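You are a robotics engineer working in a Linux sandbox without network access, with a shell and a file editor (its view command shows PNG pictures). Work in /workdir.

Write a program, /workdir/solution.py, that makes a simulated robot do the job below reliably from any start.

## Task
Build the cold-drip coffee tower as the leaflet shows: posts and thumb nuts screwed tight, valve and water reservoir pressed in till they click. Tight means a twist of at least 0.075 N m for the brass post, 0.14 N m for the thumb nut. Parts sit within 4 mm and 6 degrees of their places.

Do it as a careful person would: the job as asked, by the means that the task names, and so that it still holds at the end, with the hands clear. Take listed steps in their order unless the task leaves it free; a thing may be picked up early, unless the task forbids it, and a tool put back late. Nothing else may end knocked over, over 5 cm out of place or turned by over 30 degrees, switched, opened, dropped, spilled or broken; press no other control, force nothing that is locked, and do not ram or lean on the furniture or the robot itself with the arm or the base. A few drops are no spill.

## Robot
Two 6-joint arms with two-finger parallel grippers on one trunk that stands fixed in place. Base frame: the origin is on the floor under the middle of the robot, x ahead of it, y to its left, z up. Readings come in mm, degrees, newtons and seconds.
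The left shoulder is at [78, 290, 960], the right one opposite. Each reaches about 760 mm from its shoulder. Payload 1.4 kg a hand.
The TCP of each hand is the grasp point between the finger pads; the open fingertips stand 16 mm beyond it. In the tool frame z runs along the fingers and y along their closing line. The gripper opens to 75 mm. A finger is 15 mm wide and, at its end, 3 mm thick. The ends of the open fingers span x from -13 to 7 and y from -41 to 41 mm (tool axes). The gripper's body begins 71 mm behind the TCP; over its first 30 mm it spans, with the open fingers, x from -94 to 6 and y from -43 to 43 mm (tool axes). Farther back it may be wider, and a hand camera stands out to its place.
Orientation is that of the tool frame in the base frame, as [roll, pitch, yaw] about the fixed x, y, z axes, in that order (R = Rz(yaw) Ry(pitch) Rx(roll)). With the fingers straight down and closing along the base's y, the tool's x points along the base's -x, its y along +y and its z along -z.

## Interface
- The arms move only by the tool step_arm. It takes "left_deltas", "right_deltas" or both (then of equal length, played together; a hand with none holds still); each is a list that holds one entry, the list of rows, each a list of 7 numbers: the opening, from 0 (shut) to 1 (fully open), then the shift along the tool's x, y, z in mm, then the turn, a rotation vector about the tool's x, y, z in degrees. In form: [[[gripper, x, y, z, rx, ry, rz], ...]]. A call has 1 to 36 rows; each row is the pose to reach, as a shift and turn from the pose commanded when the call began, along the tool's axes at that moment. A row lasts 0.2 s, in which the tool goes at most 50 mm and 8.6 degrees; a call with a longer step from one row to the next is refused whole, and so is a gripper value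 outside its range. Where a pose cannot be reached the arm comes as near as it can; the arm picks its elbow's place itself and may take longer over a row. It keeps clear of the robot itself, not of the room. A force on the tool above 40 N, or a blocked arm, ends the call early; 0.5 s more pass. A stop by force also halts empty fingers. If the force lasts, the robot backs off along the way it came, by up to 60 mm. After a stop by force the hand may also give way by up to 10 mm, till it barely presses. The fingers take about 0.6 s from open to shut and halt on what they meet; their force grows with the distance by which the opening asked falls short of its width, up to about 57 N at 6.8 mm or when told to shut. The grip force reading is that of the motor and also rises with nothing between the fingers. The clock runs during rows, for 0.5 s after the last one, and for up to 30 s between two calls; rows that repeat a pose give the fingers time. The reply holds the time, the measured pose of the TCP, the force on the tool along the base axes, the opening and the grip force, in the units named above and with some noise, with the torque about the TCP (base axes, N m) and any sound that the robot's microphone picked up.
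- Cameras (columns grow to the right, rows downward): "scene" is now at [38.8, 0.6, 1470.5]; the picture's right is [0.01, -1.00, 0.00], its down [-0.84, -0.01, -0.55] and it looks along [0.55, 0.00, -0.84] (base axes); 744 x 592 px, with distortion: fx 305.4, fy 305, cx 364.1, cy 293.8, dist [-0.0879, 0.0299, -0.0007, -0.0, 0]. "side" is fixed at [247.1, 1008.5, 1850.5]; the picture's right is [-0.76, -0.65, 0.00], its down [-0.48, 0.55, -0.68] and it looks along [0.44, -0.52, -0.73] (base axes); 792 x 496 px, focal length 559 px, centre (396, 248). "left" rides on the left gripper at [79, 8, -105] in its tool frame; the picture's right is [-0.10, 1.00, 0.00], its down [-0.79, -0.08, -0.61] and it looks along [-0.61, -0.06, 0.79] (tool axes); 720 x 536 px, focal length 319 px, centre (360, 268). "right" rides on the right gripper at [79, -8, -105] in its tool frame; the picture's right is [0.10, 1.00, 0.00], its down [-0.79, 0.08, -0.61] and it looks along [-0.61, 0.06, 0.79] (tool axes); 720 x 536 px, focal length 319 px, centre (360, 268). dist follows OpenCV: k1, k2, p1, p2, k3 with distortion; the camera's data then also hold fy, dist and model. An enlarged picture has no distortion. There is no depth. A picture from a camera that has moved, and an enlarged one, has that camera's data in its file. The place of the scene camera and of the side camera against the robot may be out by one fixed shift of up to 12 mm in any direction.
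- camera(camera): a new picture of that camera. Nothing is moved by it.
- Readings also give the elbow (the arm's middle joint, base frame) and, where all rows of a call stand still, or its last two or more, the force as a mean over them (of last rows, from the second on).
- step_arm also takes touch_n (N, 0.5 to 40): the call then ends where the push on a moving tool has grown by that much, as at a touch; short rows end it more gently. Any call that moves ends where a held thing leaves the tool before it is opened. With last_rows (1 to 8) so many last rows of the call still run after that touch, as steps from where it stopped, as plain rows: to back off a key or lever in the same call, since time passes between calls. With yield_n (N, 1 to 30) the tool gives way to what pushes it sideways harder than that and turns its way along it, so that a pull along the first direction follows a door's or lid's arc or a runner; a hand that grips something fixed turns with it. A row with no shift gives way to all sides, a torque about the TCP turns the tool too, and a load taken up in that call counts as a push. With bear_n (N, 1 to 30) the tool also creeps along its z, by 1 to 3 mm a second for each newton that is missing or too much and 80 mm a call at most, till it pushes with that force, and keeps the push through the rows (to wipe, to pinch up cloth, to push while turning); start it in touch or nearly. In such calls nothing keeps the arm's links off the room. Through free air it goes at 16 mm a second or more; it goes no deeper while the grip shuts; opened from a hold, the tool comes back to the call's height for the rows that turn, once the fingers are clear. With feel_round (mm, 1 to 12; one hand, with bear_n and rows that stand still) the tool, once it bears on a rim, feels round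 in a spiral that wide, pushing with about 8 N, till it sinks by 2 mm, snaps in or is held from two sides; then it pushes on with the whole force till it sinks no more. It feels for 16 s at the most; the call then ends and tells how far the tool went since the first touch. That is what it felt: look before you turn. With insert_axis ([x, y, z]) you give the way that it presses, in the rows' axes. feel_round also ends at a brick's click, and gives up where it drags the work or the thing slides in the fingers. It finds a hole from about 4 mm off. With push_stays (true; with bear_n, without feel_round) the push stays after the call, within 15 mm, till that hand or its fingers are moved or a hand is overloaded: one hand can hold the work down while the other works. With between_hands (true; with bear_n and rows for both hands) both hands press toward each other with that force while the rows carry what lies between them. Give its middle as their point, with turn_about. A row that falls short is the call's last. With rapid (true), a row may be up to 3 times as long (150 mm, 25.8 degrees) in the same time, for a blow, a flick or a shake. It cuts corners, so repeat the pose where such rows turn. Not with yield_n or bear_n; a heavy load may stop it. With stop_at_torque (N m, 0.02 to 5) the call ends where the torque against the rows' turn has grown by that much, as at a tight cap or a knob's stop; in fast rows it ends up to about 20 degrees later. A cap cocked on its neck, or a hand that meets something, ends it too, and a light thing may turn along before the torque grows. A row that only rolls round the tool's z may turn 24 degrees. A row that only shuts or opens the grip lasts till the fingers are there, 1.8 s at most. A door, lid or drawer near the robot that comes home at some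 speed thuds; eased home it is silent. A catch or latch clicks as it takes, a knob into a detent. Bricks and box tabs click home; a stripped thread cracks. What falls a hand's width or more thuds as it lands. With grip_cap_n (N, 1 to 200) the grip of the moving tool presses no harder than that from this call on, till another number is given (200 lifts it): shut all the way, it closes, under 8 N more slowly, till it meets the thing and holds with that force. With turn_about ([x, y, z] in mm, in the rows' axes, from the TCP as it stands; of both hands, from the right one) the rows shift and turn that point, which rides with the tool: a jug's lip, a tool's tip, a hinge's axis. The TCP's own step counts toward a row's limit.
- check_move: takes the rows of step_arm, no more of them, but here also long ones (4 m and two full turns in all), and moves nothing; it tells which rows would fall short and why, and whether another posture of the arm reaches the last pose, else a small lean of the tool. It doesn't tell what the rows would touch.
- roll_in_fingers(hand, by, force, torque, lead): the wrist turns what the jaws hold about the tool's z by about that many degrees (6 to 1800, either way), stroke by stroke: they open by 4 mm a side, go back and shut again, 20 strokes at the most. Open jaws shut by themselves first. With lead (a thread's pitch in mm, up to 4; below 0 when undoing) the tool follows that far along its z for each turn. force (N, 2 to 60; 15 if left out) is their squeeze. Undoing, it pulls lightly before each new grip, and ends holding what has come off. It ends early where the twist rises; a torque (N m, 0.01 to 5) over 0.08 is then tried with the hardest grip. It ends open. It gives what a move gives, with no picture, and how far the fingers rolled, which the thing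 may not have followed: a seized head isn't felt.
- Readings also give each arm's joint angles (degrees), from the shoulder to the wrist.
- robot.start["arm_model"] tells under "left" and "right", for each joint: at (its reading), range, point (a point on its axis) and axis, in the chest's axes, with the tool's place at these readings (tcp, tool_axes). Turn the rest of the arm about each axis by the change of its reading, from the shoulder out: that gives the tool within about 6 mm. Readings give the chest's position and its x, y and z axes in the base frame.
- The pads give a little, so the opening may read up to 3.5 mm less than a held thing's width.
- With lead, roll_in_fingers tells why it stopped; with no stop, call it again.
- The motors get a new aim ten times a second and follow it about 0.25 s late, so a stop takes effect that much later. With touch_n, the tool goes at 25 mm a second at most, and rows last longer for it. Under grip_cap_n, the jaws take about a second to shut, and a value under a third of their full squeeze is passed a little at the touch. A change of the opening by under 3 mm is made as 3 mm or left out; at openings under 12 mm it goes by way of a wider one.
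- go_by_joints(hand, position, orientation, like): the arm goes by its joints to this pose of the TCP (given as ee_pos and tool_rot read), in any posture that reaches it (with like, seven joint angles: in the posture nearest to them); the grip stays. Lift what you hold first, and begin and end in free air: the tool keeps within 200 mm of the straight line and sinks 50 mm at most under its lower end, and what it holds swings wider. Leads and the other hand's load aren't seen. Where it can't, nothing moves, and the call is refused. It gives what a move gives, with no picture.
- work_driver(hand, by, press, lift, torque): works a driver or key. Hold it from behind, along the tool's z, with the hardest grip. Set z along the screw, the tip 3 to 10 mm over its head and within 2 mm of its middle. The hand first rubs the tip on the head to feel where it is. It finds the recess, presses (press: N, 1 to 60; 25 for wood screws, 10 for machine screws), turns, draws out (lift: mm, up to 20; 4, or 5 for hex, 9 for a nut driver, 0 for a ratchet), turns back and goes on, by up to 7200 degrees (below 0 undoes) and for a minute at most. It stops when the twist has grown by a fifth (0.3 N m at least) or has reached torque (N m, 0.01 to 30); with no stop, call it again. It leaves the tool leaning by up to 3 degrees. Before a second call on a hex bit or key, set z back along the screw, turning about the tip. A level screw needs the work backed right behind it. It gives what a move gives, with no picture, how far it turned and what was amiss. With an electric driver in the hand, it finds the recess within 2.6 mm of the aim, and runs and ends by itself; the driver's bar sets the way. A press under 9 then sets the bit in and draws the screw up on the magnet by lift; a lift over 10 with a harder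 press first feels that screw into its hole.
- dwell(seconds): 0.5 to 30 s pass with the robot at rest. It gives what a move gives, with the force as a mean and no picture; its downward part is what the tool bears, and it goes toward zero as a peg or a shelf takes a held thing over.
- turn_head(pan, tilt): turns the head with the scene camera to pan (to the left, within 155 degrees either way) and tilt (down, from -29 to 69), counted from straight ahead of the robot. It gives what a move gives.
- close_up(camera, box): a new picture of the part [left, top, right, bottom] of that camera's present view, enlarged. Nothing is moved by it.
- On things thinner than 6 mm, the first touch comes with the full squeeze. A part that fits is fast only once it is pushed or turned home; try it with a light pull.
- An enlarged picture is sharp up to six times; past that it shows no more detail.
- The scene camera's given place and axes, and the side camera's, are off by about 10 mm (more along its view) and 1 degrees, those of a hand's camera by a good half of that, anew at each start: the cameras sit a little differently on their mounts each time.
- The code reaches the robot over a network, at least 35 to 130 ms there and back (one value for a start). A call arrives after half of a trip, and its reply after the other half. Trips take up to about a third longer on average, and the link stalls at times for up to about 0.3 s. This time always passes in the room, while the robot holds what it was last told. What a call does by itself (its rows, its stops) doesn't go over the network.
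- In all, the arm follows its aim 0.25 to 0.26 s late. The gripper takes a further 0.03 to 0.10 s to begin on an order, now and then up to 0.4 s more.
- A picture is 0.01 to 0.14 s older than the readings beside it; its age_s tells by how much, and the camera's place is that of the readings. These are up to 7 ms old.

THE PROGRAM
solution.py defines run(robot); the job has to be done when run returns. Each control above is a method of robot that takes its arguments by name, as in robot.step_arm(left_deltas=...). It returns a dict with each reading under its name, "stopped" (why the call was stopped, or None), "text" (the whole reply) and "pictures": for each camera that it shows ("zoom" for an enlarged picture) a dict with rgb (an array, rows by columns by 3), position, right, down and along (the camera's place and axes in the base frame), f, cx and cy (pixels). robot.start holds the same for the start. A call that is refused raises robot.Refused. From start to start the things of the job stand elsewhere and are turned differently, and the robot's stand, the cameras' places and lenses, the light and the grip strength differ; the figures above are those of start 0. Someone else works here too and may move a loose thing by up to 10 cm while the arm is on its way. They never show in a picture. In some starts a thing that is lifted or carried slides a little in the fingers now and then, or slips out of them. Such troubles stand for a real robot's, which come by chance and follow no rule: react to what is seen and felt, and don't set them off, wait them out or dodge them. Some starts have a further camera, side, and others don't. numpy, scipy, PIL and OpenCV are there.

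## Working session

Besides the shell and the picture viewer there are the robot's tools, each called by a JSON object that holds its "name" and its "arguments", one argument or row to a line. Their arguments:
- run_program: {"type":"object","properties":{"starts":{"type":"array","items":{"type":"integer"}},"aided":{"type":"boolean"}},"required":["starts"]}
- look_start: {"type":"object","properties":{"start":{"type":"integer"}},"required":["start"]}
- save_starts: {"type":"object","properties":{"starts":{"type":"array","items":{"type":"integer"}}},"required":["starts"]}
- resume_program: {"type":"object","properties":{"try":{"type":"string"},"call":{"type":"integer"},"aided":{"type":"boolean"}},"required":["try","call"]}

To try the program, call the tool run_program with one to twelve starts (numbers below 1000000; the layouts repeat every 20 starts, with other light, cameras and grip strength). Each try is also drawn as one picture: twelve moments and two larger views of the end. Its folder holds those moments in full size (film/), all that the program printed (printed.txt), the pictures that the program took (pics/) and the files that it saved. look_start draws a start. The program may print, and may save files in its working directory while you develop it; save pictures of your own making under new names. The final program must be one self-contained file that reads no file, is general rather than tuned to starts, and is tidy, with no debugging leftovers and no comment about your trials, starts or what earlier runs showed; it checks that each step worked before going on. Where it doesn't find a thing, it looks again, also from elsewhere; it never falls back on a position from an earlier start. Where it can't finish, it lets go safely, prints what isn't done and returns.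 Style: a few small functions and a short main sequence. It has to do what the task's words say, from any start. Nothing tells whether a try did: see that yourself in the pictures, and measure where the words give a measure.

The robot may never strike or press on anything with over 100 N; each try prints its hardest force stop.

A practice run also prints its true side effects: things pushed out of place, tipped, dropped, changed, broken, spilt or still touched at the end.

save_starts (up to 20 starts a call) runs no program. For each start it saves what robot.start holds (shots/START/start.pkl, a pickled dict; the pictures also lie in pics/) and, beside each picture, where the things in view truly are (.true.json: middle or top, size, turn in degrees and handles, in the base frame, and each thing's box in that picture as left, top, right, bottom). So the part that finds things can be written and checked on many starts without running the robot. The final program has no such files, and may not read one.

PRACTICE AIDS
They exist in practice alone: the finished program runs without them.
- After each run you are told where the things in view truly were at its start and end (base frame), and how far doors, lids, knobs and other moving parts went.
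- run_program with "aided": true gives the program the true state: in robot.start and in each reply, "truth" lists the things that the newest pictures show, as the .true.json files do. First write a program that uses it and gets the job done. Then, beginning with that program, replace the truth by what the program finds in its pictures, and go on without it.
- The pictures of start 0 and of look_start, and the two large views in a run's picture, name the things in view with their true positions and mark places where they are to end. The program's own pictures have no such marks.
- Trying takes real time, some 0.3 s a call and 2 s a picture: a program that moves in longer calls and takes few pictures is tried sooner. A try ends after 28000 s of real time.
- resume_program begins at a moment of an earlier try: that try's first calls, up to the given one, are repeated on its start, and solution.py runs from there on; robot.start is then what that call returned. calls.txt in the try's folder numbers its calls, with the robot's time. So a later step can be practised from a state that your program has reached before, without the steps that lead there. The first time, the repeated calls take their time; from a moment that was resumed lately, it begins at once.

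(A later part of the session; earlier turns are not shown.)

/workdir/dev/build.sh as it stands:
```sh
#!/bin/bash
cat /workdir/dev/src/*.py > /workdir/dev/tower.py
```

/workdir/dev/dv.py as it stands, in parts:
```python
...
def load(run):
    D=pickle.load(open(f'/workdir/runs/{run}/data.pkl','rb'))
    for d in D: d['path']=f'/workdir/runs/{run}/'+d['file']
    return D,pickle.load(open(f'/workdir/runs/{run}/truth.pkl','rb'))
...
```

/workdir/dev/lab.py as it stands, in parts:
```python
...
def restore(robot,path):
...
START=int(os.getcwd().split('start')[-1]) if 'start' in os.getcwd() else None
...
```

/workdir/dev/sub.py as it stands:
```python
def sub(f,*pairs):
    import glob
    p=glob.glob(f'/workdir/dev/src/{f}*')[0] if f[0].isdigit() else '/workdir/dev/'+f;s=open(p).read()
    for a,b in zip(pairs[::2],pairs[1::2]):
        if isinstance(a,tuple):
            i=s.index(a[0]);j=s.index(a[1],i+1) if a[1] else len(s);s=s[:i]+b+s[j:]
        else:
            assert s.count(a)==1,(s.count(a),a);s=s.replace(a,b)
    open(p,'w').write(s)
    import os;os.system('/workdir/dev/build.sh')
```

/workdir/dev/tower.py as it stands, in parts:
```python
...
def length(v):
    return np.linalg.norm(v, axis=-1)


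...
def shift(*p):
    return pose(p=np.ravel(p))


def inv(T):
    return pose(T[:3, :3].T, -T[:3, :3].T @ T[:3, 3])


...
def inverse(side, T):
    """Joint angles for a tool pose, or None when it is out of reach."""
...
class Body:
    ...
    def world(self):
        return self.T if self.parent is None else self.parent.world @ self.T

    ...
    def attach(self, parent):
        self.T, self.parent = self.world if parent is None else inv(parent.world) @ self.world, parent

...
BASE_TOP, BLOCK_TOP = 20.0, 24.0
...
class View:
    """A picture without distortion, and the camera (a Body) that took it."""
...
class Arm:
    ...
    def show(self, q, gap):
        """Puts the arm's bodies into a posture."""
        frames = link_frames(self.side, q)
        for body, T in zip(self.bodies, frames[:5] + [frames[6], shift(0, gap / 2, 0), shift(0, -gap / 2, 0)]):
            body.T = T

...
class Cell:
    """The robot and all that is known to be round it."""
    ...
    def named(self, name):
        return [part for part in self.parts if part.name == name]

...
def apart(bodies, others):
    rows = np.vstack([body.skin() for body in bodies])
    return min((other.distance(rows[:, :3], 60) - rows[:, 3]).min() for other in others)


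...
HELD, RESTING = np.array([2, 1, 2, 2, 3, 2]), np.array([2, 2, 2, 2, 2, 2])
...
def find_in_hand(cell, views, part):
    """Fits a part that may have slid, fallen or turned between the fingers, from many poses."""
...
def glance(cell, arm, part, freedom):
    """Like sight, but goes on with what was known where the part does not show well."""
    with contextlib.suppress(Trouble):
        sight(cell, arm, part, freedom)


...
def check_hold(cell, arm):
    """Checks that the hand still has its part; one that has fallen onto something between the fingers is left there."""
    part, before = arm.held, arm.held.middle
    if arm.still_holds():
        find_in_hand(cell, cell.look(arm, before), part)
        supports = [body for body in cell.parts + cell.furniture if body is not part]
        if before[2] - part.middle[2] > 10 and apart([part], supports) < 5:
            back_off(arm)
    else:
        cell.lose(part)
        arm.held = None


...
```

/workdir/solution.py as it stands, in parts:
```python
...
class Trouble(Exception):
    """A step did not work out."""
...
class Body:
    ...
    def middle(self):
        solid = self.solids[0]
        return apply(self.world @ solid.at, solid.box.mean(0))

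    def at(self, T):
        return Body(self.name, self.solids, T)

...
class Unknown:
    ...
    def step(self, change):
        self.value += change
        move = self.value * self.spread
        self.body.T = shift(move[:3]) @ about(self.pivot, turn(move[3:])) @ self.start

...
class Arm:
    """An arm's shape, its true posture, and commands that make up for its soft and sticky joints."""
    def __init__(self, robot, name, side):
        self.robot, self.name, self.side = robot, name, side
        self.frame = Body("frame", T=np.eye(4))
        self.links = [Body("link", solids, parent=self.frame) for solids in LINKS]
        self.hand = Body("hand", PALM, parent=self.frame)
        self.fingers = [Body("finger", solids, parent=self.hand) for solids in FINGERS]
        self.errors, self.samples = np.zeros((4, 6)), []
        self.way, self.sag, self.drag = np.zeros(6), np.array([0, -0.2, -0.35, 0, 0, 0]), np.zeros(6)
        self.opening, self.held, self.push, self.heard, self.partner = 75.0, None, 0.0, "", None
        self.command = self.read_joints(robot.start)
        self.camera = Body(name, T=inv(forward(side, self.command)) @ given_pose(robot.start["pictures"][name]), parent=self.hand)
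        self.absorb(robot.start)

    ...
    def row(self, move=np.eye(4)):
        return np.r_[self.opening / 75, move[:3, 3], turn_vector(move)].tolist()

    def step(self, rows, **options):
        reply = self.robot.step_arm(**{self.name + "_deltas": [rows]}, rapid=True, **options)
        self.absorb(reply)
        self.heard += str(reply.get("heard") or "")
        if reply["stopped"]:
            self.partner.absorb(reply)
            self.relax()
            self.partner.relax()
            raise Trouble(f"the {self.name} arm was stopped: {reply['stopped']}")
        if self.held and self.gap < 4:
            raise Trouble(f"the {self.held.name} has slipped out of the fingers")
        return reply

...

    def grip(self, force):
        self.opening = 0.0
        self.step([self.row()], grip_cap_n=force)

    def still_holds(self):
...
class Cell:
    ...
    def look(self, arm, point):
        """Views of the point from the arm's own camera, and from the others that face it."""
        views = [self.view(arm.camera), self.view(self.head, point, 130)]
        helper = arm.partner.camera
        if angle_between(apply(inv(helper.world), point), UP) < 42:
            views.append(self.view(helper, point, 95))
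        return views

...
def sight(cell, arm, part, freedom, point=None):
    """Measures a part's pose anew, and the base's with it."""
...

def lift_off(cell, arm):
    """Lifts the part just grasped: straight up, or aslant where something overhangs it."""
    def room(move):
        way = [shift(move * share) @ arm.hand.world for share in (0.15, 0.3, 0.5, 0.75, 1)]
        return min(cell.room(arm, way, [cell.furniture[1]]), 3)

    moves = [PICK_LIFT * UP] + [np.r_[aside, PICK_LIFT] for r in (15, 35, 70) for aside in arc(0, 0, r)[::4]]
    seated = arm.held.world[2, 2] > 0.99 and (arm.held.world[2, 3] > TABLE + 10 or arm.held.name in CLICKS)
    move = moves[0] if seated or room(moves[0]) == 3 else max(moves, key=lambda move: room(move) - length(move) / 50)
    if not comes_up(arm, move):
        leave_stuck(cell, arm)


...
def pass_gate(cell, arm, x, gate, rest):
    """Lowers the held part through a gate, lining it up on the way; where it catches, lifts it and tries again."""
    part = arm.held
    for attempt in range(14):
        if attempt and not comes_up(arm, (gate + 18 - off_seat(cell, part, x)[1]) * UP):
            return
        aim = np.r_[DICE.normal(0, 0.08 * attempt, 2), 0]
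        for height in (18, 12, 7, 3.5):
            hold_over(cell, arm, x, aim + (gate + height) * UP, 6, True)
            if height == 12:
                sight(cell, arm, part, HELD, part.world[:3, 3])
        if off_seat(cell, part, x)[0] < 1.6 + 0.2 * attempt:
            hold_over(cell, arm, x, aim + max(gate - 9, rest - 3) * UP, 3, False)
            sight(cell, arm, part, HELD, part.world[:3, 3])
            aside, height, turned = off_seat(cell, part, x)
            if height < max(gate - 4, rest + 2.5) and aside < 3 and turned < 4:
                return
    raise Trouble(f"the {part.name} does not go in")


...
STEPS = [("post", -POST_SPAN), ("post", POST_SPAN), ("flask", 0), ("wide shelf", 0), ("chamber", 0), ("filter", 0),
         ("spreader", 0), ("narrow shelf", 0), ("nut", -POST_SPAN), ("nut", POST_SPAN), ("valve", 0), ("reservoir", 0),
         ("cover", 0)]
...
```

View /tmp/a.jpg

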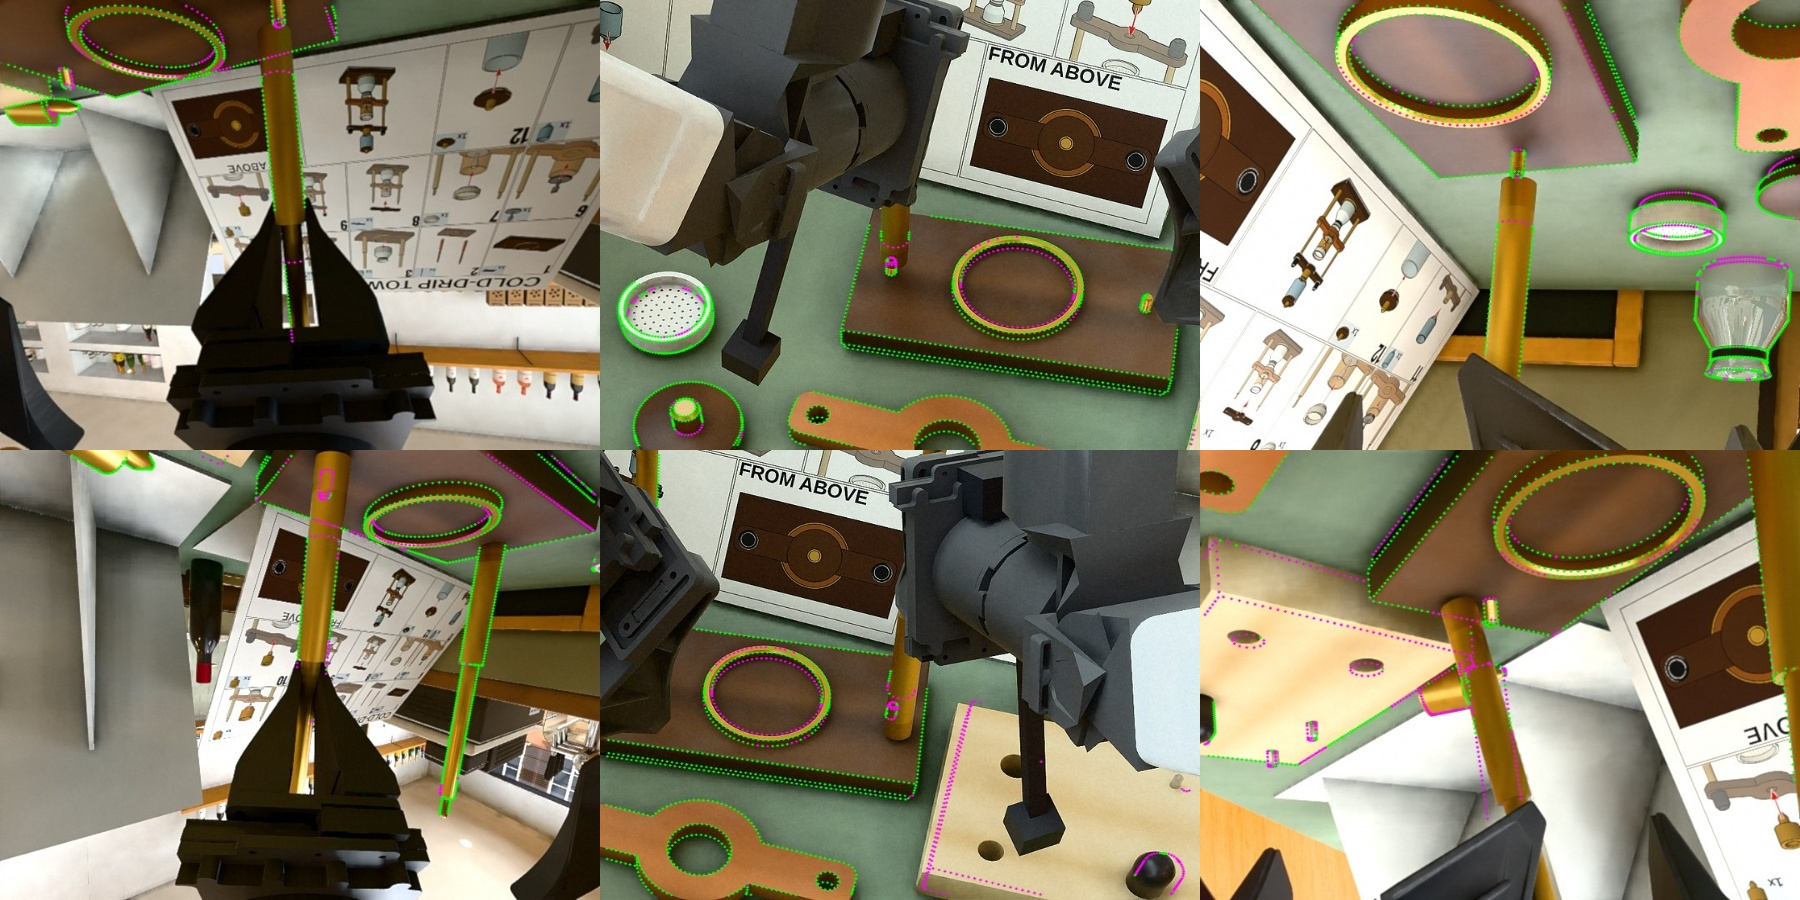

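```bash
cd /workdir/dev; sed -n 30,100p lab.py; cat src/80_fastening.py; grep -n "def agreement" -A8 tower.py; grep -ln "log.pkl" t*.py | tail -3
```

```text
    robot.start=dict(S['start'],pictures={c:dict(p,rgb=np.zeros(p['rgb'],np.uint8)) for c,p in S['lens'].items()})
    cell=Cell(robot);cell.head.T=S['head'];N[0]=S['n'];vars(cell).update(S['extra'])
    cell.parts=[]
    for n,T,_ in S['parts']:
        b=next(b for b in cell.missing if b.name==n);b.T=T;cell.missing.remove(b);cell.parts.append(b)
    cell.furniture=[Body(n,FURNITURE.get(n,TRUNK),T) for n,T in S['furn']]
    B=cell.parts+cell.furniture+[a.hand for a in cell.arms]
    for b,(_,_,p) in zip(cell.parts,S['parts']): b.parent=None if p is None else B[p]
    for a,d in zip(cell.arms,S['arms']):
        d=dict(d);a.camera.T=d.pop('cam');a.frame.T=d.pop('fr');h=d.pop('held');vars(a).update(d);a.held=None if h is None else B[h];a.show(a.posture,a.gap)
    return cell
T0=time.time()
_step=Arm.step
def step(a,rows,**o):
    r=_step(a,rows,**o);n=a.name
    LOG.append(dict(n=N[0],t=r['time_s'],arm=n,rows=len(rows),cmd=a.command,read=a.reading,j=np.delete(r[n+'_joint angles'],2),pos=r[n+'_ee_pos'],way=a.way.copy(),gap=a.gap,hand=a.hand.world,F=r.get(n+'_mean force',r[n+'_wrist_force']),M=r[n+'_ft_torque'],grip=r[n+'_finger_force']))
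    l=LOG[-1]
    with open('moves.txt','a') as f: print(l['n'],l['t'],n[0],len(rows),'p',l['hand'][:3,3].round(1),'lag',None if l['cmd'] is None else l['cmd']-l['read'],''.join('-0+'[int(w)+1] for w in a.way),'bias',np.r_[a.sag,a.drag],'gap',a.gap,l['grip'],'F',l['F'],l['M'],file=f)
    return r
Arm.step=step
_refit=Cell.refit
def refit(cell,views,freedoms,*a,**k):
    before={b:b.T.copy() for b in freedoms};hands=[x.hand.world for x in cell.arms];S=state(cell)
    m=_refit(cell,views,freedoms,*a,**k)
    with open('moves.txt','a') as f:
        print(N[0],'LOOK %.2f'%agreement(m),[v.camera.name for v in views],*[f'{x.name} {x.hand.world[:3,3]-h[:3,3]} {length(turn_vector(x.hand.world@inv(h))):.2f}' for x,h in zip(cell.arms,hands) if x.camera in [v.camera for v in views]],
          *[f'| {b.name} {m[b].points},{m[b].share:.2f} {b.T[:3,3]-T[:3,3]} {turn_vector(b.T@inv(T))}' for b,T in before.items() if b in m],file=f)
    for i,v in enumerate(views):
        cv2.imwrite(f'v{N[0]:04d}{v.camera.name[0]}{i}.jpg',overlay(v,cell.parts,cell.movables,1),[1,88])
    return m
Cell.refit=refit
def true_cell(robot,run):
    cell=Cell(robot)
    for a in cell.arms: a.follow(densely([a.posture,PARKED],40),75)
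    D,cell.parts,cam,V=world(run);cell.head.T=cam.T
    m=([t for t in truth(int(run.split('start')[1])) if 'menu' in t['name']]+[dict(centre=[380,611],yaw=-104)])[0]
    T=pose(rot('z',m['yaw']+98),(*m['centre'][:2],TABLE))@shift(-84,-217,0)
    cell.furniture+=[Body(n,s,T) for n,s in FURNITURE.items()]
    return cell
def tell(cell,*names):
    print('   truth',[(NAME[t['name']],t['centre'],t['yaw'],t['tilt']) for t in cell.robot.truth or [] if NAME.get(t['name']) in names])
def guarded(f):
    def run(robot):
        try: f(Spy(robot))
        except Exception: print(traceback.format_exc()[-900:])
        pickle.dump(LOG,open('log.pkl','wb'))
    return run
def raw(a,Q,**k):
    o=inv(forward(a.side,a.command));rows=[]
    for q in Q:
        a.command=q;s=o@forward(a.side,q);rows.append([*s[:3,3],*turn_vector(s)])
    return a.step(rows,**k)
def direct(cell,part,goal,lift,arms=None):
    best=(np.inf,)
    for a in arms or cell.arms:
        for g in sorted(grips(part.name),key=lambda g:g.cost):
            if g.cost+4>best[0]: break
            c2,r2=find_reach(cell,a,part,goal,g,lift,8)
            if r2 is None: continue
            c1,r1=find_reach(cell,a,part,part.world,g,35,8)
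            if c1+c2+g.cost<best[0]: best=(c1+c2+g.cost,r1,r2)
    return best
def desc(r): return f'{r.arm.name} w{r.grip.width} at{r.grip.tool[:3,3].round()} head {bearing(r.tool[:3,2]):.0f} dip {angle_between(r.tool[:3,2],UP)-90:.0f}'
def look3(cell,a,point,free):
    return cell.refit([cell.view(a.camera),cell.view(a.partner.camera,point,80),cell.view(cell.head,point,100)],free)
def upright(part,goal):
    return pose(swing(part.world[:3,2],UP)@part.world[:3,:3],goal[:3,3])
def where(part,goal): return f'off {part.world[:3,3]-goal[:3,3]} tilt {angle_between(part.world[:3,2],UP):.1f}'
START=int(os.getcwd().split('start')[-1]) if 'start' in os.getcwd() else None
def latest(tag,start=None):
    import glob;return sorted(glob.glob(f'/workdir/runs/*_start{start or START}/{tag}.pkl'))[-1]
# ---------------------------------------------------------------- screwing and pressing

Sweep = collections.namedtuple("Sweep", "score arm grip headings")
HOLD_SPOTS = [(0, 0), (30, 40), (55, 35), (84, 35)]  # held down near its middle, the base turns least easily
PITCH, SINKING = 1.0, np.array([0.2, 0.2, 3, 0.1, 0.1, 0])  # the threads' pitch; how a part on one may have moved
PULSE = np.array([0.3, 0.55, 0.8, 1, 1, 1, 1, 0.7, 0.4, 0.15, 0])  # a push, row by row


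def find_hold(cell, arm, x, y):
    """A pose in which the shut fingertips touch the base that far from its middle, with the hand over to its own side."""
    choices = []
    spots = apply(cell.base.world, list(itertools.product({-x, x}, {-y, y}, [BASE_TOP])))
    for spot, heading, (dip, roll) in itertools.product(spots, range(-90, 91, 15), POKES):
        T = tool_pose(spot, heading, dip, roll) @ shift(-FINGERTIP)
        postures = [arm.posture_for(shift(0, 0, z) @ T, 4) for z in (8, 30)]
        choices.append((strain(postures) + abs(roll) / 15 - arm.side * (T[1, 3] + apply(T, WRIST_IN_TOOL)[1]) / 20, T, postures))
    for cost, T, postures in sorted(choices, key=first):
        if cost < np.inf and cell.clearance(arm, postures, 0, arm.partner.bodies, 13).min() > 4:
            return T


def find_sweep(cell, arm, part):
    """The best grip for turning a standing part, for its leverage and the length of its stroke, and the headings it passes."""
    def score(count):
        return 50 * np.log(count - 1) + 4 * grip.width - grip.cost if count > 5 else 0

    best, headings = Sweep(0, arm, None, []), np.arange(150, -151, -6)
    for grip in grips(part.name):
        postures = [arm.posture_for(pose(rot("z", h), part.world[:3, 3]) @ grip.tool, 6) for h in headings]
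        free = np.array([q is not None and abs(q[4] - 90) < 68 and q[2] > 38 for q in postures])
        if score(free.sum()) > best.score:
            free[free] = cell.clearance(arm, list(itertools.compress(postures, free)), open_gap(grip), (), 12) > 2.5
            run = max((list(run) for ok, run in itertools.groupby(range(len(free)), free.__getitem__) if ok), key=len, default=[])
            best = max(best, Sweep(score(len(run)), arm, grip, headings[run]), key=first)
    return best


def plan_screwing(cell, part):
    """The best Sweep of one hand, and the pose in which the other holds the base down meanwhile."""
    plans = []
    for helper, (x, y) in itertools.product(cell.arms, HOLD_SPOTS):
        hold = find_hold(cell, helper, x, y)
        if hold is not None:
            with posed(helper, helper.posture_for(hold), 0):
                sweep = find_sweep(cell, helper.partner, part)
            plans += [(sweep.score - 0.6 * x, sweep, hold)] if sweep.score else []
    if not plans:
        raise Trouble(f"no room to turn the {part.name}")
    return max(plans, key=first)[1:]


def path_round(sweep, part):
    """The postures in which the hand passes round the part's axis, clockwise."""
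    path = [sweep.arm.posture_for(pose(rot("z", h), part.world[:3, 3]) @ sweep.grip.tool, -1) for h in sweep.headings]
    if any(q is None for q in path):
        raise Trouble(f"the {sweep.arm.name} arm cannot turn the {part.name}")
    return path


def hold_down(cell, arm, hold):
    """Presses the base onto the table with the shut fingertips."""
    arm.spread(0)
    cell.travel(arm, arm.posture_for(shift(0, 0, 30) @ hold))
    sight(cell, arm, cell.base, NUDGED)
    arm.glide(shift(0, 0, 5) @ hold, 10, free=True)
    arm.glide(hold, 4)
    arm.send([arm.posture] * 6, push=12)


def way_in(cell, sweep, part):
    """Poses of the tool that lead from free air to the part, and round it to the middle of the sweep."""
    middle = np.median(sweep.headings)
    tools = [pose(rot("z", h), part.world[:3, 3]) @ sweep.grip.tool for h in sorted(sweep.headings, key=lambda h: abs(h - middle))]
    for tool, rise in itertools.product(tools, (0, 0.7, -0.4)):
        outside = shift(45 * unit(rise * UP - tool[:3, 2])) @ tool
        if cell.room(sweep.arm, [outside, blend(outside, tool, 0.6)], [part]) > 5:
            return outside, tool, tools[0]
    raise Trouble(f"no way in to the {part.name}")


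def take_hold(cell, sweep, part, way):
    """Puts the open fingers round the part and tries the stroke, to learn the arm's errors along it."""
    arm, middle = sweep.arm, len(sweep.headings) // 2
    cell.travel(arm, arm.posture_for(way[0]))
    sight(cell, arm, part, SINKING)
    for T, pace in zip(way[1:], (12, 60)):
        arm.glide(T, pace, free=True)
    for leg in (np.s_[middle::-1], np.s_[:middle + 1], np.s_[middle:]):
        arm.follow(path_round(sweep, part)[leg], 60, free=True)
        with contextlib.suppress(Trouble):
            sight(cell, arm, part, SINKING / 4)
            arm.learn()


def stroke(sweep, part, shut):
    """Ends the stroke under way, swings back open, and turns on till the wrist is straight; returns the twist felt there."""
    arm, path = sweep.arm, path_round(sweep, part)
    here, straight = span(path - arm.posture).argmin(), max(3, np.abs(np.array(path)[:, 4] - 90).argmin())
    legs = [(eased(arm.side, path[here:] + path[-1:], 70), arm.opening),
            (path[-1:] + eased(arm.side, path[::-1], 100), open_gap(sweep.grip)),
            (path[:1] + eased(arm.side, path[:straight + 1], 70), shut)]
    postures, openings = zip(*[(q, opening) for leg, opening in legs for q in leg])
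    for k in range(0, len(postures), 36):
        arm.send(postures[k:k + 36], 0, openings[k:k + 36])
    return arm.twist


def tighten(cell, sweep, part):
    """Strokes till the twist has risen by what is asked, or two turns past the thread's length; returns that twist, if it rose."""
    arm, width, asked, twists = sweep.arm, sweep.grip.width, TIGHT[part.name], [0.0]
    while len(twists) < (SEATS[part.name].rest / PITCH + 2) * 360 / np.ptp(sweep.headings) + 2:
        shut = max(width - 4.3 - sum(twist > 0.1 for twist in twists), 0) if part.name == "nut" else 0
        twists.append(stroke(sweep, part, shut))
        if arm.gap < width - 2.4:
            raise Trouble(f"the fingers have come off the {part.name}")
        if max(min(twists[-2:]), twists[-1] - 0.1) > np.clip(np.median(twists), 0.02, 0.04) + asked:
            return twists[-1]
        if len(twists) % 7 == 0:
            arm.spread(open_gap(sweep.grip))
            glance(cell, arm, part, SINKING)
            arm.spread(shut)


def start_thread(cell, reach, x):
    """Gives the held part a short turn under a light push, so that its thread catches; returns the turned Reach."""
    arm, axis = reach.arm, reach.arm.held.world[:3, 3]
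    for angle in range(-30, 0, 5):
        R = rot("z", angle)
        if cell.room(arm, [about(axis, R) @ shift(share * reach.away) @ arm.hand.world for share in (0, 0.5, 1)], [arm.held]) > 3:
            arm.send([arm.posture] * 2, 3)
            arm.send([arm.posture_for(about(axis, rot("z", a)) @ arm.hand.world, -5) for a in np.linspace(0, angle, 8)], 3)
            arm.send([arm.posture] * 2)
            sight(cell, arm, arm.held, HELD, axis)
            if off_seat(cell, arm.held, x)[0] > 2.5:
                raise Trouble(f"the thread of the {arm.held.name} does not catch")
            return reach._replace(away=R @ reach.away)
    return reach


def screw(cell, part, x):
    """Screws a part down stroke by stroke, till the fingers slip on it at more than the twist asked for."""
    stand_back(cell)
    sweep, hold = plan_screwing(cell, part)
    arm, helper = sweep.arm, sweep.arm.partner
    hold_down(cell, helper, hold)
    arm.spread(open_gap(sweep.grip))
    way = way_in(cell, sweep, part)
    take_hold(cell, sweep, part, way)
    felt = tighten(cell, sweep, part)
    arm.spread(open_gap(sweep.grip))
    for T, pace in zip(way[::-1], (60, 60, 15)):
        arm.glide(T, pace)
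    helper.send([helper.posture] * 5)
    helper.glide(shift(0, 0, 30) @ helper.hand.world, 10)
    height, rest = SEATS[part.name][:2]
    part.T = shift(x, 0, BASE_TOP + height + rest / 2)
    sight(cell, arm, part, SINKING, part.world[:3, 3] + 20 * UP)
    if off_seat(cell, part, x)[1] > (0.6 * rest if felt else 1):
        raise Trouble(f"the {part.name} has not gone down its thread")
    if not felt and part.name == "nut":
        raise Trouble("the nut is not tight yet")
    part.T = shift(x, 0, BASE_TOP + height)
    print(f"The {part.name} is screwed down" + (f", with a twist of {felt:.2f} N m." if felt else " as far as it goes."))


def press_home(cell, reach, x):
    """Presses the held part straight down, each time harder, till it is heard to snap in; then lets go."""
    arm, part = reach.arm, reach.arm.held
    arm.grip(200)
    for push in (4, 14, 19, 23, 27, 31):
        if "snap" not in arm.heard:
            sight(cell, arm, part, HELD)
            goal = shift(0, 0, off_seat(cell, part, x)[1] / 2) @ seat_of(cell, part, x) @ inv(part.T)
            arm.glide(goal, 6)
            with contextlib.suppress(Trouble):
                arm.send([arm.posture_for(goal, -1)] * len(PULSE), push * PULSE)
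    release(reach)
    part.T = seat_of(cell, part, x)
    if "snap" not in arm.heard:
        raise Trouble(f"the {part.name} has not snapped in")
    part.attach(cell.base)


685:def agreement(matches, enough=250, unseen=0.0):
686-    """The share of all expected edge points that were found; those short of enough count as unseen."""
687-    points = sum(m.points for m in matches.values())
688-    return (sum(m.points * m.share for m in matches.values()) + unseen * max(enough - points, 0)) / max(points, enough)
689-
690-
691-# ---------------------------------------------------------------- an arm
692-
693-LINK_WEIGHTS = np.array([0, 12.8, 8.8, 4.4, 3.9, 6.9])
t56.py
t63.py
t65.py
```

```bash
cd /workdir; cmp solution.py dev/tower_v10.py && echo "solution = v10"; cd dev; cat t65.py; ls ../runs/045_start165/pics | sed -n 1,12p; cat ../runs/045_start165/pics/$(ls ../runs/045_start165/pics | grep json | sed -n 40p); sed -n 72,78p ../runs/045_start165/calls.txt | cut -c1-160; for r in 038 039 040 041 042; do ls -d ../runs/${r}_* | wc -l; ls $(ls -d ../runs/${r}_* | head -1) | tr '\n' ' ' | cut -c1-200; echo; ls $(ls -d ../runs/${r}_* | head -1)/pics | wc -l; done
```

```text
solution = v10
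from t56 import *
d='/workdir/runs/035_start78';L=pickle.load(open(d+'/log.pkl','rb'));calls=[l.split()[-1] for l in open(d+'/calls.txt')]
cell=restore(Replay(d,0),d+'/step11.pkl');Cell.refit=lab._refit
p=cell.named('reservoir')[0];p.parent=cell.base;cell.lose(p)
def goto(n):
    cell.robot.n=calls[:n-1].count('close_up')
    for a in cell.arms:
        e=[x for x in L if x['arm']==a.name and x['n']<n][-1];a.frame.T=a.root;a.gap=e['gap'];a.posture=inverse(a.side,inv(a.root)@e['hand']);a.show(a.posture,a.gap)
goto(976);V=[cell.panorama(cell.head,table_spots(cell))]
for n,a in zip((983,989),cell.arms):
    goto(n);v=cell.panorama(a.camera,table_spots(cell));print(agreement(cell.refit([v],{},3,10)));v.camera=Body('still',T=a.camera.world);V.append(v)
goto(994);t=time.time();find_missing(cell,V,.45);print(time.time()-t,p.middle,p.T[:3,2])
for i,v in enumerate(V): cv2.imwrite(f'/tmp/f_{i}.jpg',overlay(v,cell.parts,cell.parts,1))
000_left.json
000_left.png
000_right.json
000_right.png
000_scene.json
000_scene.png
000_side.json
000_side.png
004_scene.json
004_scene.png
005_zoom.json
005_zoom.png
{"position": [34.1, 21.8, 1468.7], "right": [0.263, -0.9648, 0.0], "down": [-0.8198, -0.2234, -0.5273], "along": [0.5088, 0.1387, -0.8497], "f": 1381.0, "cx": 758.5, "cy": 89.5, "age_s": 0.045}72 119.0 s step_arm
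73 121.6 s step_arm
74 121.7 s camera
75 121.9 s close_up
76 122.0 s close_up
77 124.8 s step_arm
78 126.2 s step_arm
12
calls.txt film.png log.pkl moves.txt odd.txt printed.txt solution.py step0.pkl step1.pkl step10.pkl step11.pkl step12.pkl step2.pkl step3.pkl step4.pkl step5.pkl step6.pkl step7.pkl step8.pkl step9.pk

0
8
calls.txt case220.pkl case232.pkl case248.pkl case260.pkl case277.pkl case289.pkl case304.pkl case316.pkl case323.pkl case335.pkl case351.pkl case363.pkl case370.pkl case382.pkl case395.pkl case407.pk

670
1
calls.txt film film.png log.pkl moves.txt odd.txt pics printed.txt solution.py step1.pkl step2.pkl step3.pkl v0226s0.jpg v0230r0.jpg v0230s1.jpg v0232r0.jpg v0232s1.jpg v0240s0.jpg v0245l0.jpg v0251r0

200
10
calls.txt film film.png pics printed.txt solution.py 

1092
10
calls.txt film film.png pics printed.txt solution.py 

1092ls: cannot access '../runs/038_start101/pics': No such file or directory
```

```bash
cd /workdir; cmp solution.py dev/tower_v10.py && echo "solution = v10"; cd dev; cat t56.py; for d in ../runs/0{39,40,43,44,45}_*; do echo -n "$d $(ls $d/pics 2>/dev/null | wc -l); "; done; ls ../runs/045_start165/pics | grep png | sed -n 36,52p | tr '\n' ' '
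```

```text
solution = v10
from t48 import *
def pics(d):
    """call number -> picture"""
    calls=[l.split() for l in open(d+'/calls.txt')];F=sorted(glob.glob(d+'/pics/*.png'),key=lambda p:int(os.path.basename(p).split('_')[0]))
    F=[f for f in F if not os.path.basename(f).startswith('000')]
    return dict(zip([int(c[0]) for c in calls if c[-1] in('camera','close_up')],F))
def load_pic(p):
    j=json.load(open(p[:-3]+'json'));j['rgb']=cv2.imread(p)[...,::-1];return j
if __name__=='__main__':
  d='/workdir/runs/033_start73';PX=pics(d);L=pickle.load(open(d+'/log.pkl','rb'))
  looks=[int(l.split()[0]) for l in open(d+'/moves.txt') if "LOOK" in l and "'left', 'scene', 'right'" in l and 715<int(l.split()[0])<850]
  for s in (0,.5):
    cell=restore(None,d+'/step7.pkl');p=cell.named('narrow shelf')[0];l,r=cell.arms;out=[];t=time.time()
    for n in looks:
        for a in cell.arms:
            e=[x for x in L if x['arm']==a.name and x['n']<n][-1];a.frame.T=a.root;a.gap=e['gap'];a.posture=inverse(a.side,inv(a.root)@e['hand']);a.show(a.posture,a.gap)
        if p.parent is None: p.T=shift(0,0,31)@seat_of(cell,p,0);p.attach(l.hand);l.held=p;rr=18
        else: rr=6
        V=[View(load_pic(PX[n-2+k]),c) for k,c in enumerate((l.camera,cell.head,r.camera))]
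        fr={b:[s,s,0,0,0,0] for b in cell.parts if b.parent is cell.base and b.name!='post'}
        m=lab._refit(cell,V,{**fr,cell.base:NUDGED,p:HELD*rr/6},rr/4,rr)
        miss=inv(seat_of(cell,p,0))@p.world;ends=np.outer([-1,1],[75,0,0]);e=apply(miss,ends)-ends
        if miss[2,3]<22: print(n,e[:,:2].ravel().round(1),[round(m[b].share,2).item() for b in cell.named('post')+cell.named('spreader')])
    print(time.time()-t,[(b.name,b.T[:3,3].round(1)) for b in fr])
../runs/039_start122 670; ../runs/039_start124 1236; ../runs/039_start129 1142; ../runs/039_start130 1178; ../runs/039_start133 1100; ../runs/039_start136 1158; ../runs/039_start137 1072; ../runs/039_start139 1220; ../runs/040_start122 200; ../runs/043_start160 492; ../runs/043_start161 620; ../runs/043_start162 146; ../runs/043_start163 1042; ../runs/043_start168 1102; ../runs/043_start177 360; ../runs/043_start178 548; ../runs/044_start162 772; ../runs/044_start163 1048; ../runs/044_start164 356; ../runs/044_start165 674; ../runs/044_start177 684; ../runs/045_start164 244; ../runs/045_start165 356; 059_right.png 061_right.png 064_scene.png 065_zoom.png 066_zoom.png 067_zoom.png 068_zoom.png 069_zoom.png 070_zoom.png 074_left.png 075_zoom.png 088_left.png 089_zoom.png 090_zoom.png 094_left.png 095_zoom.png 096_zoom.png 
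```

```bash
cd /workdir/dev; export OMP_NUM_THREADS=1 OPENBLAS_NUM_THREADS=1; cat > t76.py <<'EOF'
from lab import *
import lab,glob,json,re
lab.note=lambda *a:None;Cell.refit=lab._refit
def pics(d):
    calls=[l.split() for l in open(d+'/calls.txt')];F=sorted(glob.glob(d+'/pics/*.png'),key=lambda p:int(os.path.basename(p).split('_')[0]))
    F=[f for f in F if not os.path.basename(f).startswith('000')]
    return dict(zip([int(c[0]) for c in calls if c[-1] in('camera','close_up')],F))
def load_pic(p):
    j=json.load(open(p[:-3]+'json'));j['rgb']=cv2.imread(p)[...,::-1];return j
def setup(d,k):
    PX=pics(d);L=pickle.load(open(d+'/log.pkl','rb'));cell=restore(None,d+f'/step{k}.pkl');n0=N[0]
    looks=[(int(l.split()[0]),re.findall(r"'(\w+)'",l)) for l in open(d+'/moves.txt') if ' LOOK ' in l and int(l.split()[0])>n0]
    n1,c1=next(x for x in looks if len(x[1])==2);n2,c2=next(x for x in looks if x[0]>n1)
    if len(c2)<3 or c1[0]!=c2[0]: return
    arm=next(a for a in cell.arms if a.name==c1[0]);cams={c.name:c for c in (cell.head,arm.camera,arm.partner.camera)}
    def goto(n):
        for a in cell.arms:
            e=[x for x in L if x['arm']==a.name and x['n']<=n][-1];a.frame.T=a.root;a.gap=e['gap'];a.posture=inverse(a.side,inv(a.root)@e['hand']);a.show(a.posture,a.gap)
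    g=next(x['n'] for x in L if x['n']>n1 and x['grip']>10);goto(g)
    p=min(cell.named('post'),key=lambda p:length(p.middle-arm.hand.world[:3,3]));p.attach(arm.hand);arm.held=p
    goto(n2);V=[View(load_pic(PX[n2-2+i]),cams[c]) for i,c in enumerate(c2)];cell.look=lambda *a:V
    return cell,arm,p,V
if __name__=='__main__':
  for d in sys.argv[1:]:
    for k in (0,1):
        try: cell,arm,p,V=setup(d,k)
        except Exception as e: continue
        T0=p.T;out=[];t=time.process_time()
        for up in (0,14):
            p.T=T0@shift(0,0,up);glance(cell,arm,p,HELD);a=(inv(T0)@p.T)[2,3]
            find_in_hand(cell,V,p);out.append('%+5.1f>%+5.1f'%(a,(inv(T0)@p.T)[2,3]))
        print(d[8:],k,*out,'%.0fs'%(time.process_time()-t),flush=True)
EOF
(timeout 170 python3 t76.py ../runs/045_start165 ../runs/039_* > /tmp/o1 2>&1 & timeout 170 python3 t76.py ../runs/044_* ../runs/043_start16[08] > /tmp/o2 2>&1; wait); cat /tmp/o1 /tmp/o2
```

```text
045_start165 0  -1.1>-19.8 +12.5>-19.7 8s
045_start165 1  -2.2>-30.4 +12.7>+16.3 13s
039_start122 0  -2.0> -2.1 +14.8> -2.0 8s
039_start122 1  -2.0> -2.0 +14.3> -1.9 8s
039_start124 0  +0.5> +0.5 +13.3> +0.5 8s
039_start124 1  -0.8> -0.8 +13.0> -0.8 8s
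039_start129 0  +0.3> +0.2 +13.3> +0.2 8s
039_start130 0  +0.6> +0.6 +13.8> +0.7 8s
039_start130 1  +1.2> +1.2 +13.5> +1.4 8s
039_start133 0  +0.2> +0.2 +13.1> +0.2 9s
039_start133 1  -1.8> -1.8 +13.6> -1.8 9s
039_start136 0  +0.6> +0.5 +13.7> +0.7 8s
039_start136 1  +0.6> +0.5 +13.5> +0.5 9s
039_start137 0  +0.1> +0.1 +14.0> +0.2 9s
039_start137 1  +1.0> +0.9 +14.0> +1.0 10s
039_start139 1  +0.4> +0.4 +13.4> +0.4 9s
044_start162 0  +0.8> +0.9 +13.2> +0.9 8s
044_start163 0  +2.0> +2.0 +14.7> +1.8 8s
044_start163 1  +0.6> +0.7 +12.9> +0.6 8s
044_start164 0  +0.2> +0.2 +13.4> +0.4 8s
044_start164 1  +0.1> +0.0 +13.2> +0.1 8s
044_start165 0  +1.3> +1.1 +13.5> +1.4 8s
044_start165 1  +1.2> +1.3 +13.9> +1.4 9s
044_start177 1  +0.7> +0.8 +13.2> +0.9 9s
043_start160 0  +0.1> +0.0 +13.1> -0.0 8s
043_start160 1  +1.0> +0.9 +14.1> +1.2 8s
043_start168 0  +0.3> +0.3 +13.2> +0.1 9s
043_start168 1  +0.8> +0.8 +13.6> +0.7 9s
```

```bash
cd /workdir/dev; export OMP_NUM_THREADS=1 OPENBLAS_NUM_THREADS=1; python3 - <<'EOF'
import glob,pickle,numpy as np
D=[]
for f in sorted(glob.glob('/workdir/runs/03[4-9]_start*/log.pkl')+glob.glob('/workdir/runs/045_start165/log.pkl')):
    L=pickle.load(open(f,'rb'))
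    for a in('left','right'):
        seq=[]
        for x in [x for x in L if x['arm']==a]+[dict(grip=0)]:
            if x['grip']>10 and x['gap']>4 and (seq or x['rows']==1) and not(seq and x['rows']==1): seq.append(x)
            else:
                if len(seq)>2:
                    k=min(seq,key=lambda y:y['gap']);D.append((round(seq[0]['gap']-k['gap'],1),f[14:26],seq[0]['n'],seq[0]['gap'],k['n']))
                seq=[x] if x['grip']>10 and x['gap']>4 and x['rows']==1 else []
print(len(D),np.percentile([d[0] for d in D],[50,90,97]));print(*sorted(d for d in D if d[0]>2.2),sep='\n')
EOF
cat > t77.py <<'EOF'
from t76 import *
for d,k in (('../runs/044_start164',1),('../runs/044_start164',0),('../runs/044_start162',0),('../runs/045_start164',0)):
    r=setup(d,k)
    if not r: continue
    cell,arm,p,V=r;glance(cell,arm,p,HELD);PX=pics(d);L=pickle.load(open(d+'/log.pkl','rb'));n0=pickle.load(open(d+f'/step{k}.pkl','rb'))['n']
    nd=next(int(l.split()[0]) for l in open(d+'/moves.txt') if 'dropped' in l and int(l.split()[0])>n0);n=min(c for c in PX if c>nd)
    for a in cell.arms:
        e=[x for x in L if x['arm']==a.name and x['n']<=n][-1];a.frame.T=a.root;a.gap=e['gap'];a.posture=inverse(a.side,inv(a.root)@e['hand']);a.show(a.posture,a.gap)
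    if arm.gap<4: print(d,k,'empty');continue
    V=[View(load_pic(PX[n]),arm.camera),View(load_pic(PX[n+1]),cell.head)];T0=p.T
    for _ in range(2):
        p.T=T0;b=p.middle;find_in_hand(cell,V,p);print(d,k,n,arm.gap,(p.middle-b).round(1),'height %.1f'%(p.world[2,3]-cell.base.world[2,3]-BASE_TOP),'%.1f'%apart([p],[cell.base]))
EOF
timeout 100 python3 t77.py
```

```text
1051 [0.  0.3 0.4]
(5.1, '045_start165', 218, 15.2, 234)
../runs/044_start164 1 190 8.8 [  0.2   0.7 -25.4] height 12.0 0.2
../runs/044_start164 1 190 8.8 [  0.2   0.7 -25.4] height 12.0 0.2
../runs/044_start164 0 84 9.5 [ -5.   -2.4 -30.5] height 4.6 -0.2
../runs/044_start164 0 84 9.5 [ -5.   -2.4 -30.5] height 4.6 -0.2
../runs/044_start162 0 empty
../runs/045_start164 0 83 9.2 [ -4.   -2.2 -29.8] height 3.9 -0.6
../runs/045_start164 0 83 9.2 [ -4.   -2.2 -29.8] height 3.9 -0.6
```

```bash
cd /workdir/dev; export OMP_NUM_THREADS=1 OPENBLAS_NUM_THREADS=1; cat > /tmp/e.py <<'EOF'
import sys; sys.path.insert(0,'/workdir/dev')
from sub import sub
sub('40','''        self.opening, self.held, self.push, self.heard, self.partner = 75.0, None, 0.0, "", None
''','''        self.opening, self.shut_on, self.held, self.push, self.heard, self.partner = 75.0, 0.0, None, 0.0, "", None
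''','''        if self.held and self.gap < 4:
            raise Trouble(f"the {self.held.name} has slipped out of the fingers")
''','''        if self.held and self.gap < max(self.shut_on - 3, 4):
            raise Trouble(f"the {self.held.name} has slipped")
''','''    def grip(self, force):
        self.opening = 0.0
        self.step([self.row()], grip_cap_n=force)
''','''    def grip(self, force, rows=1):
        self.opening = self.shut_on = 0.0
        self.step([self.row()] * rows, grip_cap_n=force)
        self.shut_on = self.gap
''','''            self.opening = 0.0
            self.step([self.row()] * 8, grip_cap_n=30)
''','''            self.grip(30, 8)
''')
sub('70','''    sight(cell, arm, part, HELD, part.world[:3, 3])
    for gate in seat.gates:''','''    sight(cell, arm, part, HELD, part.world[:3, 3])
    if part.name == "post":  # its outline hardly changes when it slides down
        find_in_hand(cell, cell.look(arm, part.world[:3, 3]), part)
    for gate in seat.gates:''','''        if before[2] - part.middle[2] > 10 and apart([part], supports) < 5:
''','''        raised = part.at(shift(0, 0, 9 * (part.name == "post")) @ part.world)  # a post stands only on a stud or peg
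        if before[2] - part.middle[2] > 10 and apart([raised], supports) < 5:
''')
EOF
python3 /tmp/e.py; cat > exp11.py <<'EOF'
"""practice only: posts made to slide while they are lifted; no screwing"""
from exp3 import *
import exp3
SLIDE=[];PLAN={166:(2,1),167:(1,2)};tower.ATTEMPTS=4
_send=Arm.send
def send(a,Q,push=0.,openings=None):
    if SLIDE and a.held and any(f.name=='lift_off' for f in traceback.extract_stack()):
        SLIDE[0]-=1
        if SLIDE[0]==0:
            SLIDE.pop();Q=[*Q,*[Q[-1]]*7];openings=[0,0]+[a.gap+5]*3+[0]*(len(Q)-5)
    return _send(a,Q,push,openings)
Arm.send=send
tower.screw=lambda *a:None
def do_step(cell,name,x):
    k=STEPS.index((name,x))
    if k>1 or time.time()-T0>600: raise Trouble('enough')
    SLIDE[:]=[PLAN[START][k]];exp3.do_step(cell,name,x)
tower.do_step=do_step
EOF
cat conf.py; printf "import sys\nsys.path.insert(0,'/workdir/dev')\nfrom exp11 import run\n" > /workdir/solution.py
```

```text
FROM=None;TO=99;WATCH=[];SEED=0;LIMIT=3300;CHANCE=0
```

{"name": "run_program", "arguments": {
  "starts": [166,167],
  "aided": true
}}

```text
start 166: the program ran to its end; ended at 236 s after 166 calls; force stops 0; side effects: none; picture: runs/046_start166/film.png
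truly, at the start (base frame, mm): drip tower base middle [628.0, -3.0, 755.0], turned -102.0 degrees; wide-holed shelf middle [519.0, 37.0, 746.0], turned -103.0 degrees; narrow-holed shelf middle [441.0, 69.0, 746.0], turned -101.0 degrees; coffee flask middle [585.0, 184.0, 777.0], turned -15.0 degrees; amber brewing chamber middle [680.0, 169.0, 773.0], turned -141.0 degrees; steel filter middle [393.0, -108.0, 759.0], turned -37.0 degrees; drip spreader middle [492.0, 266.0, 749.0], turned -18.0 degrees; reservoir cover middle [643.0, 285.0, 754.0], turned 170.0 degrees; brass post middle [575.0, -259.0, 876.0], turned -84.0 degrees; thumb nut middle [500.0, -257.0, 776.0], turned -84.0 degrees; brass post middle [582.0, -324.0, 876.0], turned -84.0 degrees; thumb nut middle [507.0, -322.0, 776.0], turned -84.0 degrees; drip valve middle [355.0, 63.0, 756.0], turned 49.0 degrees; water reservoir middle [462.0, -29.0, 771.0], turned -136.0 degrees; parts block middle [538.0, -243.0, 757.0], turned -84.0 degrees
truly, at the end (base frame, mm): drip tower base middle [628.0, -4.0, 755.0], turned -101.0 degrees; wide-holed shelf middle [519.0, 37.0, 746.0], turned -103.0 degrees; narrow-holed shelf middle [441.0, 69.0, 746.0], turned -101.0 degrees; coffee flask middle [585.0, 184.0, 777.0], turned -15.0 degrees; amber brewing chamber middle [680.0, 169.0, 773.0], turned -141.0 degrees; steel filter middle [393.0, -108.0, 759.0], turned -37.0 degrees; drip spreader middle [492.0, 266.0, 749.0], turned -18.0 degrees; reservoir cover middle [643.0, 285.0, 754.0], turned 170.0 degrees; brass post middle [643.0, 70.0, 876.0], turned -77.0 degrees; thumb nut middle [500.0, -257.0, 776.0], turned -84.0 degrees; brass post middle [614.0, -77.0, 876.0], turned -78.0 degrees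; thumb nut middle [506.0, -322.0, 776.0], turned -84.0 degrees; drip valve middle [355.0, 63.0, 756.0], turned 49.0 degrees; water reservoir middle [462.0, -29.0, 771.0], turned -136.0 degrees
base 0.7; block 0.8; wide shelf 0.76; narrow shelf 0.86; post 0.92; post 0.91; flask 0.62; chamber 0.63; filter 0.74; spreader 0.9; nut 0.78; nut 0.76; valve 0.86; reservoir 0.91; cover 0.76; step0@48 w269 Trying the post again: the post has slipped.
post [-75  -1 876] | step1@115 w386 post [-76   1 876] post [ 74   0 876] | Stopping, as enough. Not done: flask, wide shelf, chamber, filter, spreader, narrow shelf, nut, nut, valve, reservoir, cover.

start 167: the program ran to its end; ended at 362 s after 191 calls; force stops 0; side effects: none; picture: runs/046_start167/film.png
truly, at the start (base frame, mm): drip tower base middle [562.0, 250.0, 755.0], turned -80.0 degrees; wide-holed shelf middle [442.0, 248.0, 746.0], turned -81.0 degrees; narrow-holed shelf middle [342.0, 159.0, 746.0], turned -84.0 degrees; coffee flask middle [424.0, 461.0, 777.0], turned 89.0 degrees; amber brewing chamber middle [539.0, 411.0, 773.0], turned -128.0 degrees; steel filter middle [393.0, 3.0, 759.0], turned 11.0 degrees; drip spreader middle [296.0, 314.0, 749.0], turned 162.0 degrees; reservoir cover middle [308.0, 417.0, 754.0], turned 97.0 degrees; brass post middle [665.0, -41.0, 876.0], turned -73.0 degrees; thumb nut middle [591.0, -53.0, 776.0], turned -73.0 degrees; brass post middle [684.0, -103.0, 876.0], turned -73.0 degrees; thumb nut middle [609.0, -116.0, 776.0], turned -73.0 degrees; drip valve middle [501.0, 19.0, 756.0], turned -12.0 degrees; water reservoir middle [629.0, 42.0, 792.0], turned -73.0 degrees; menu stand middle [233.0, 722.0, 1006.0], turned -85.0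 degrees; leaflet middle [717.0, 393.0, 873.0], turned -77.0 degrees
truly, at the end (base frame, mm): drip tower base middle [562.0, 250.0, 755.0], turned -80.0 degrees; wide-holed shelf middle [442.0, 248.0, 746.0], turned -81.0 degrees; narrow-holed shelf middle [342.0, 159.0, 746.0], turned -84.0 degrees; coffee flask middle [424.0, 461.0, 777.0], turned 89.0 degrees; amber brewing chamber middle [539.0, 411.0, 773.0], turned -128.0 degrees; steel filter middle [393.0, 3.0, 759.0], turned 11.0 degrees; drip spreader middle [296.0, 314.0, 749.0], turned 162.0 degrees; reservoir cover middle [308.0, 417.0, 754.0], turned 97.0 degrees; brass post middle [549.0, 324.0, 876.0], turned -72.0 degrees; thumb nut middle [591.0, -53.0, 776.0], turned -73.0 degrees; brass post middle [838.0, -68.0, 751.0], turned -29.0 degrees; thumb nut middle [609.0, -116.0, 776.0], turned -73.0 degrees; drip valve middle [501.0, 19.0, 756.0], turned -12.0 degrees; water reservoir middle [629.0, 42.0, 792.0], turned -73.0 degrees; menu stand middle [233.0, 722.0, 1006.0], turned -85.0 degrees
base 0.75; block 0.82; wide shelf 0.91; narrow shelf 0.9; post 0.93; post 0.92; flask 0.69; chamber 0.77; filter 0.78; spreader 0.83; nut 0.83; nut 0.81; valve 0.88; reservoir 0.81; cover 0.88; step0@49 w197 Trying the post again: the post has slipped.
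post [-75   0 876] | step1@129 w341 Trying the post again: the post has slipped.
post 0.86; Trying the post again: the right hand did not get its grip.
post 0.83; Trying the post again: the post had to be laid better first.
post 0.86; Trying the post again: the right hand did not get its grip.
Stopping, as the post could not be mounted. Not done: post, flask, wide shelf, chamber, filter, spreader, narrow shelf, nut, nut, valve, reservoir, cover.
```

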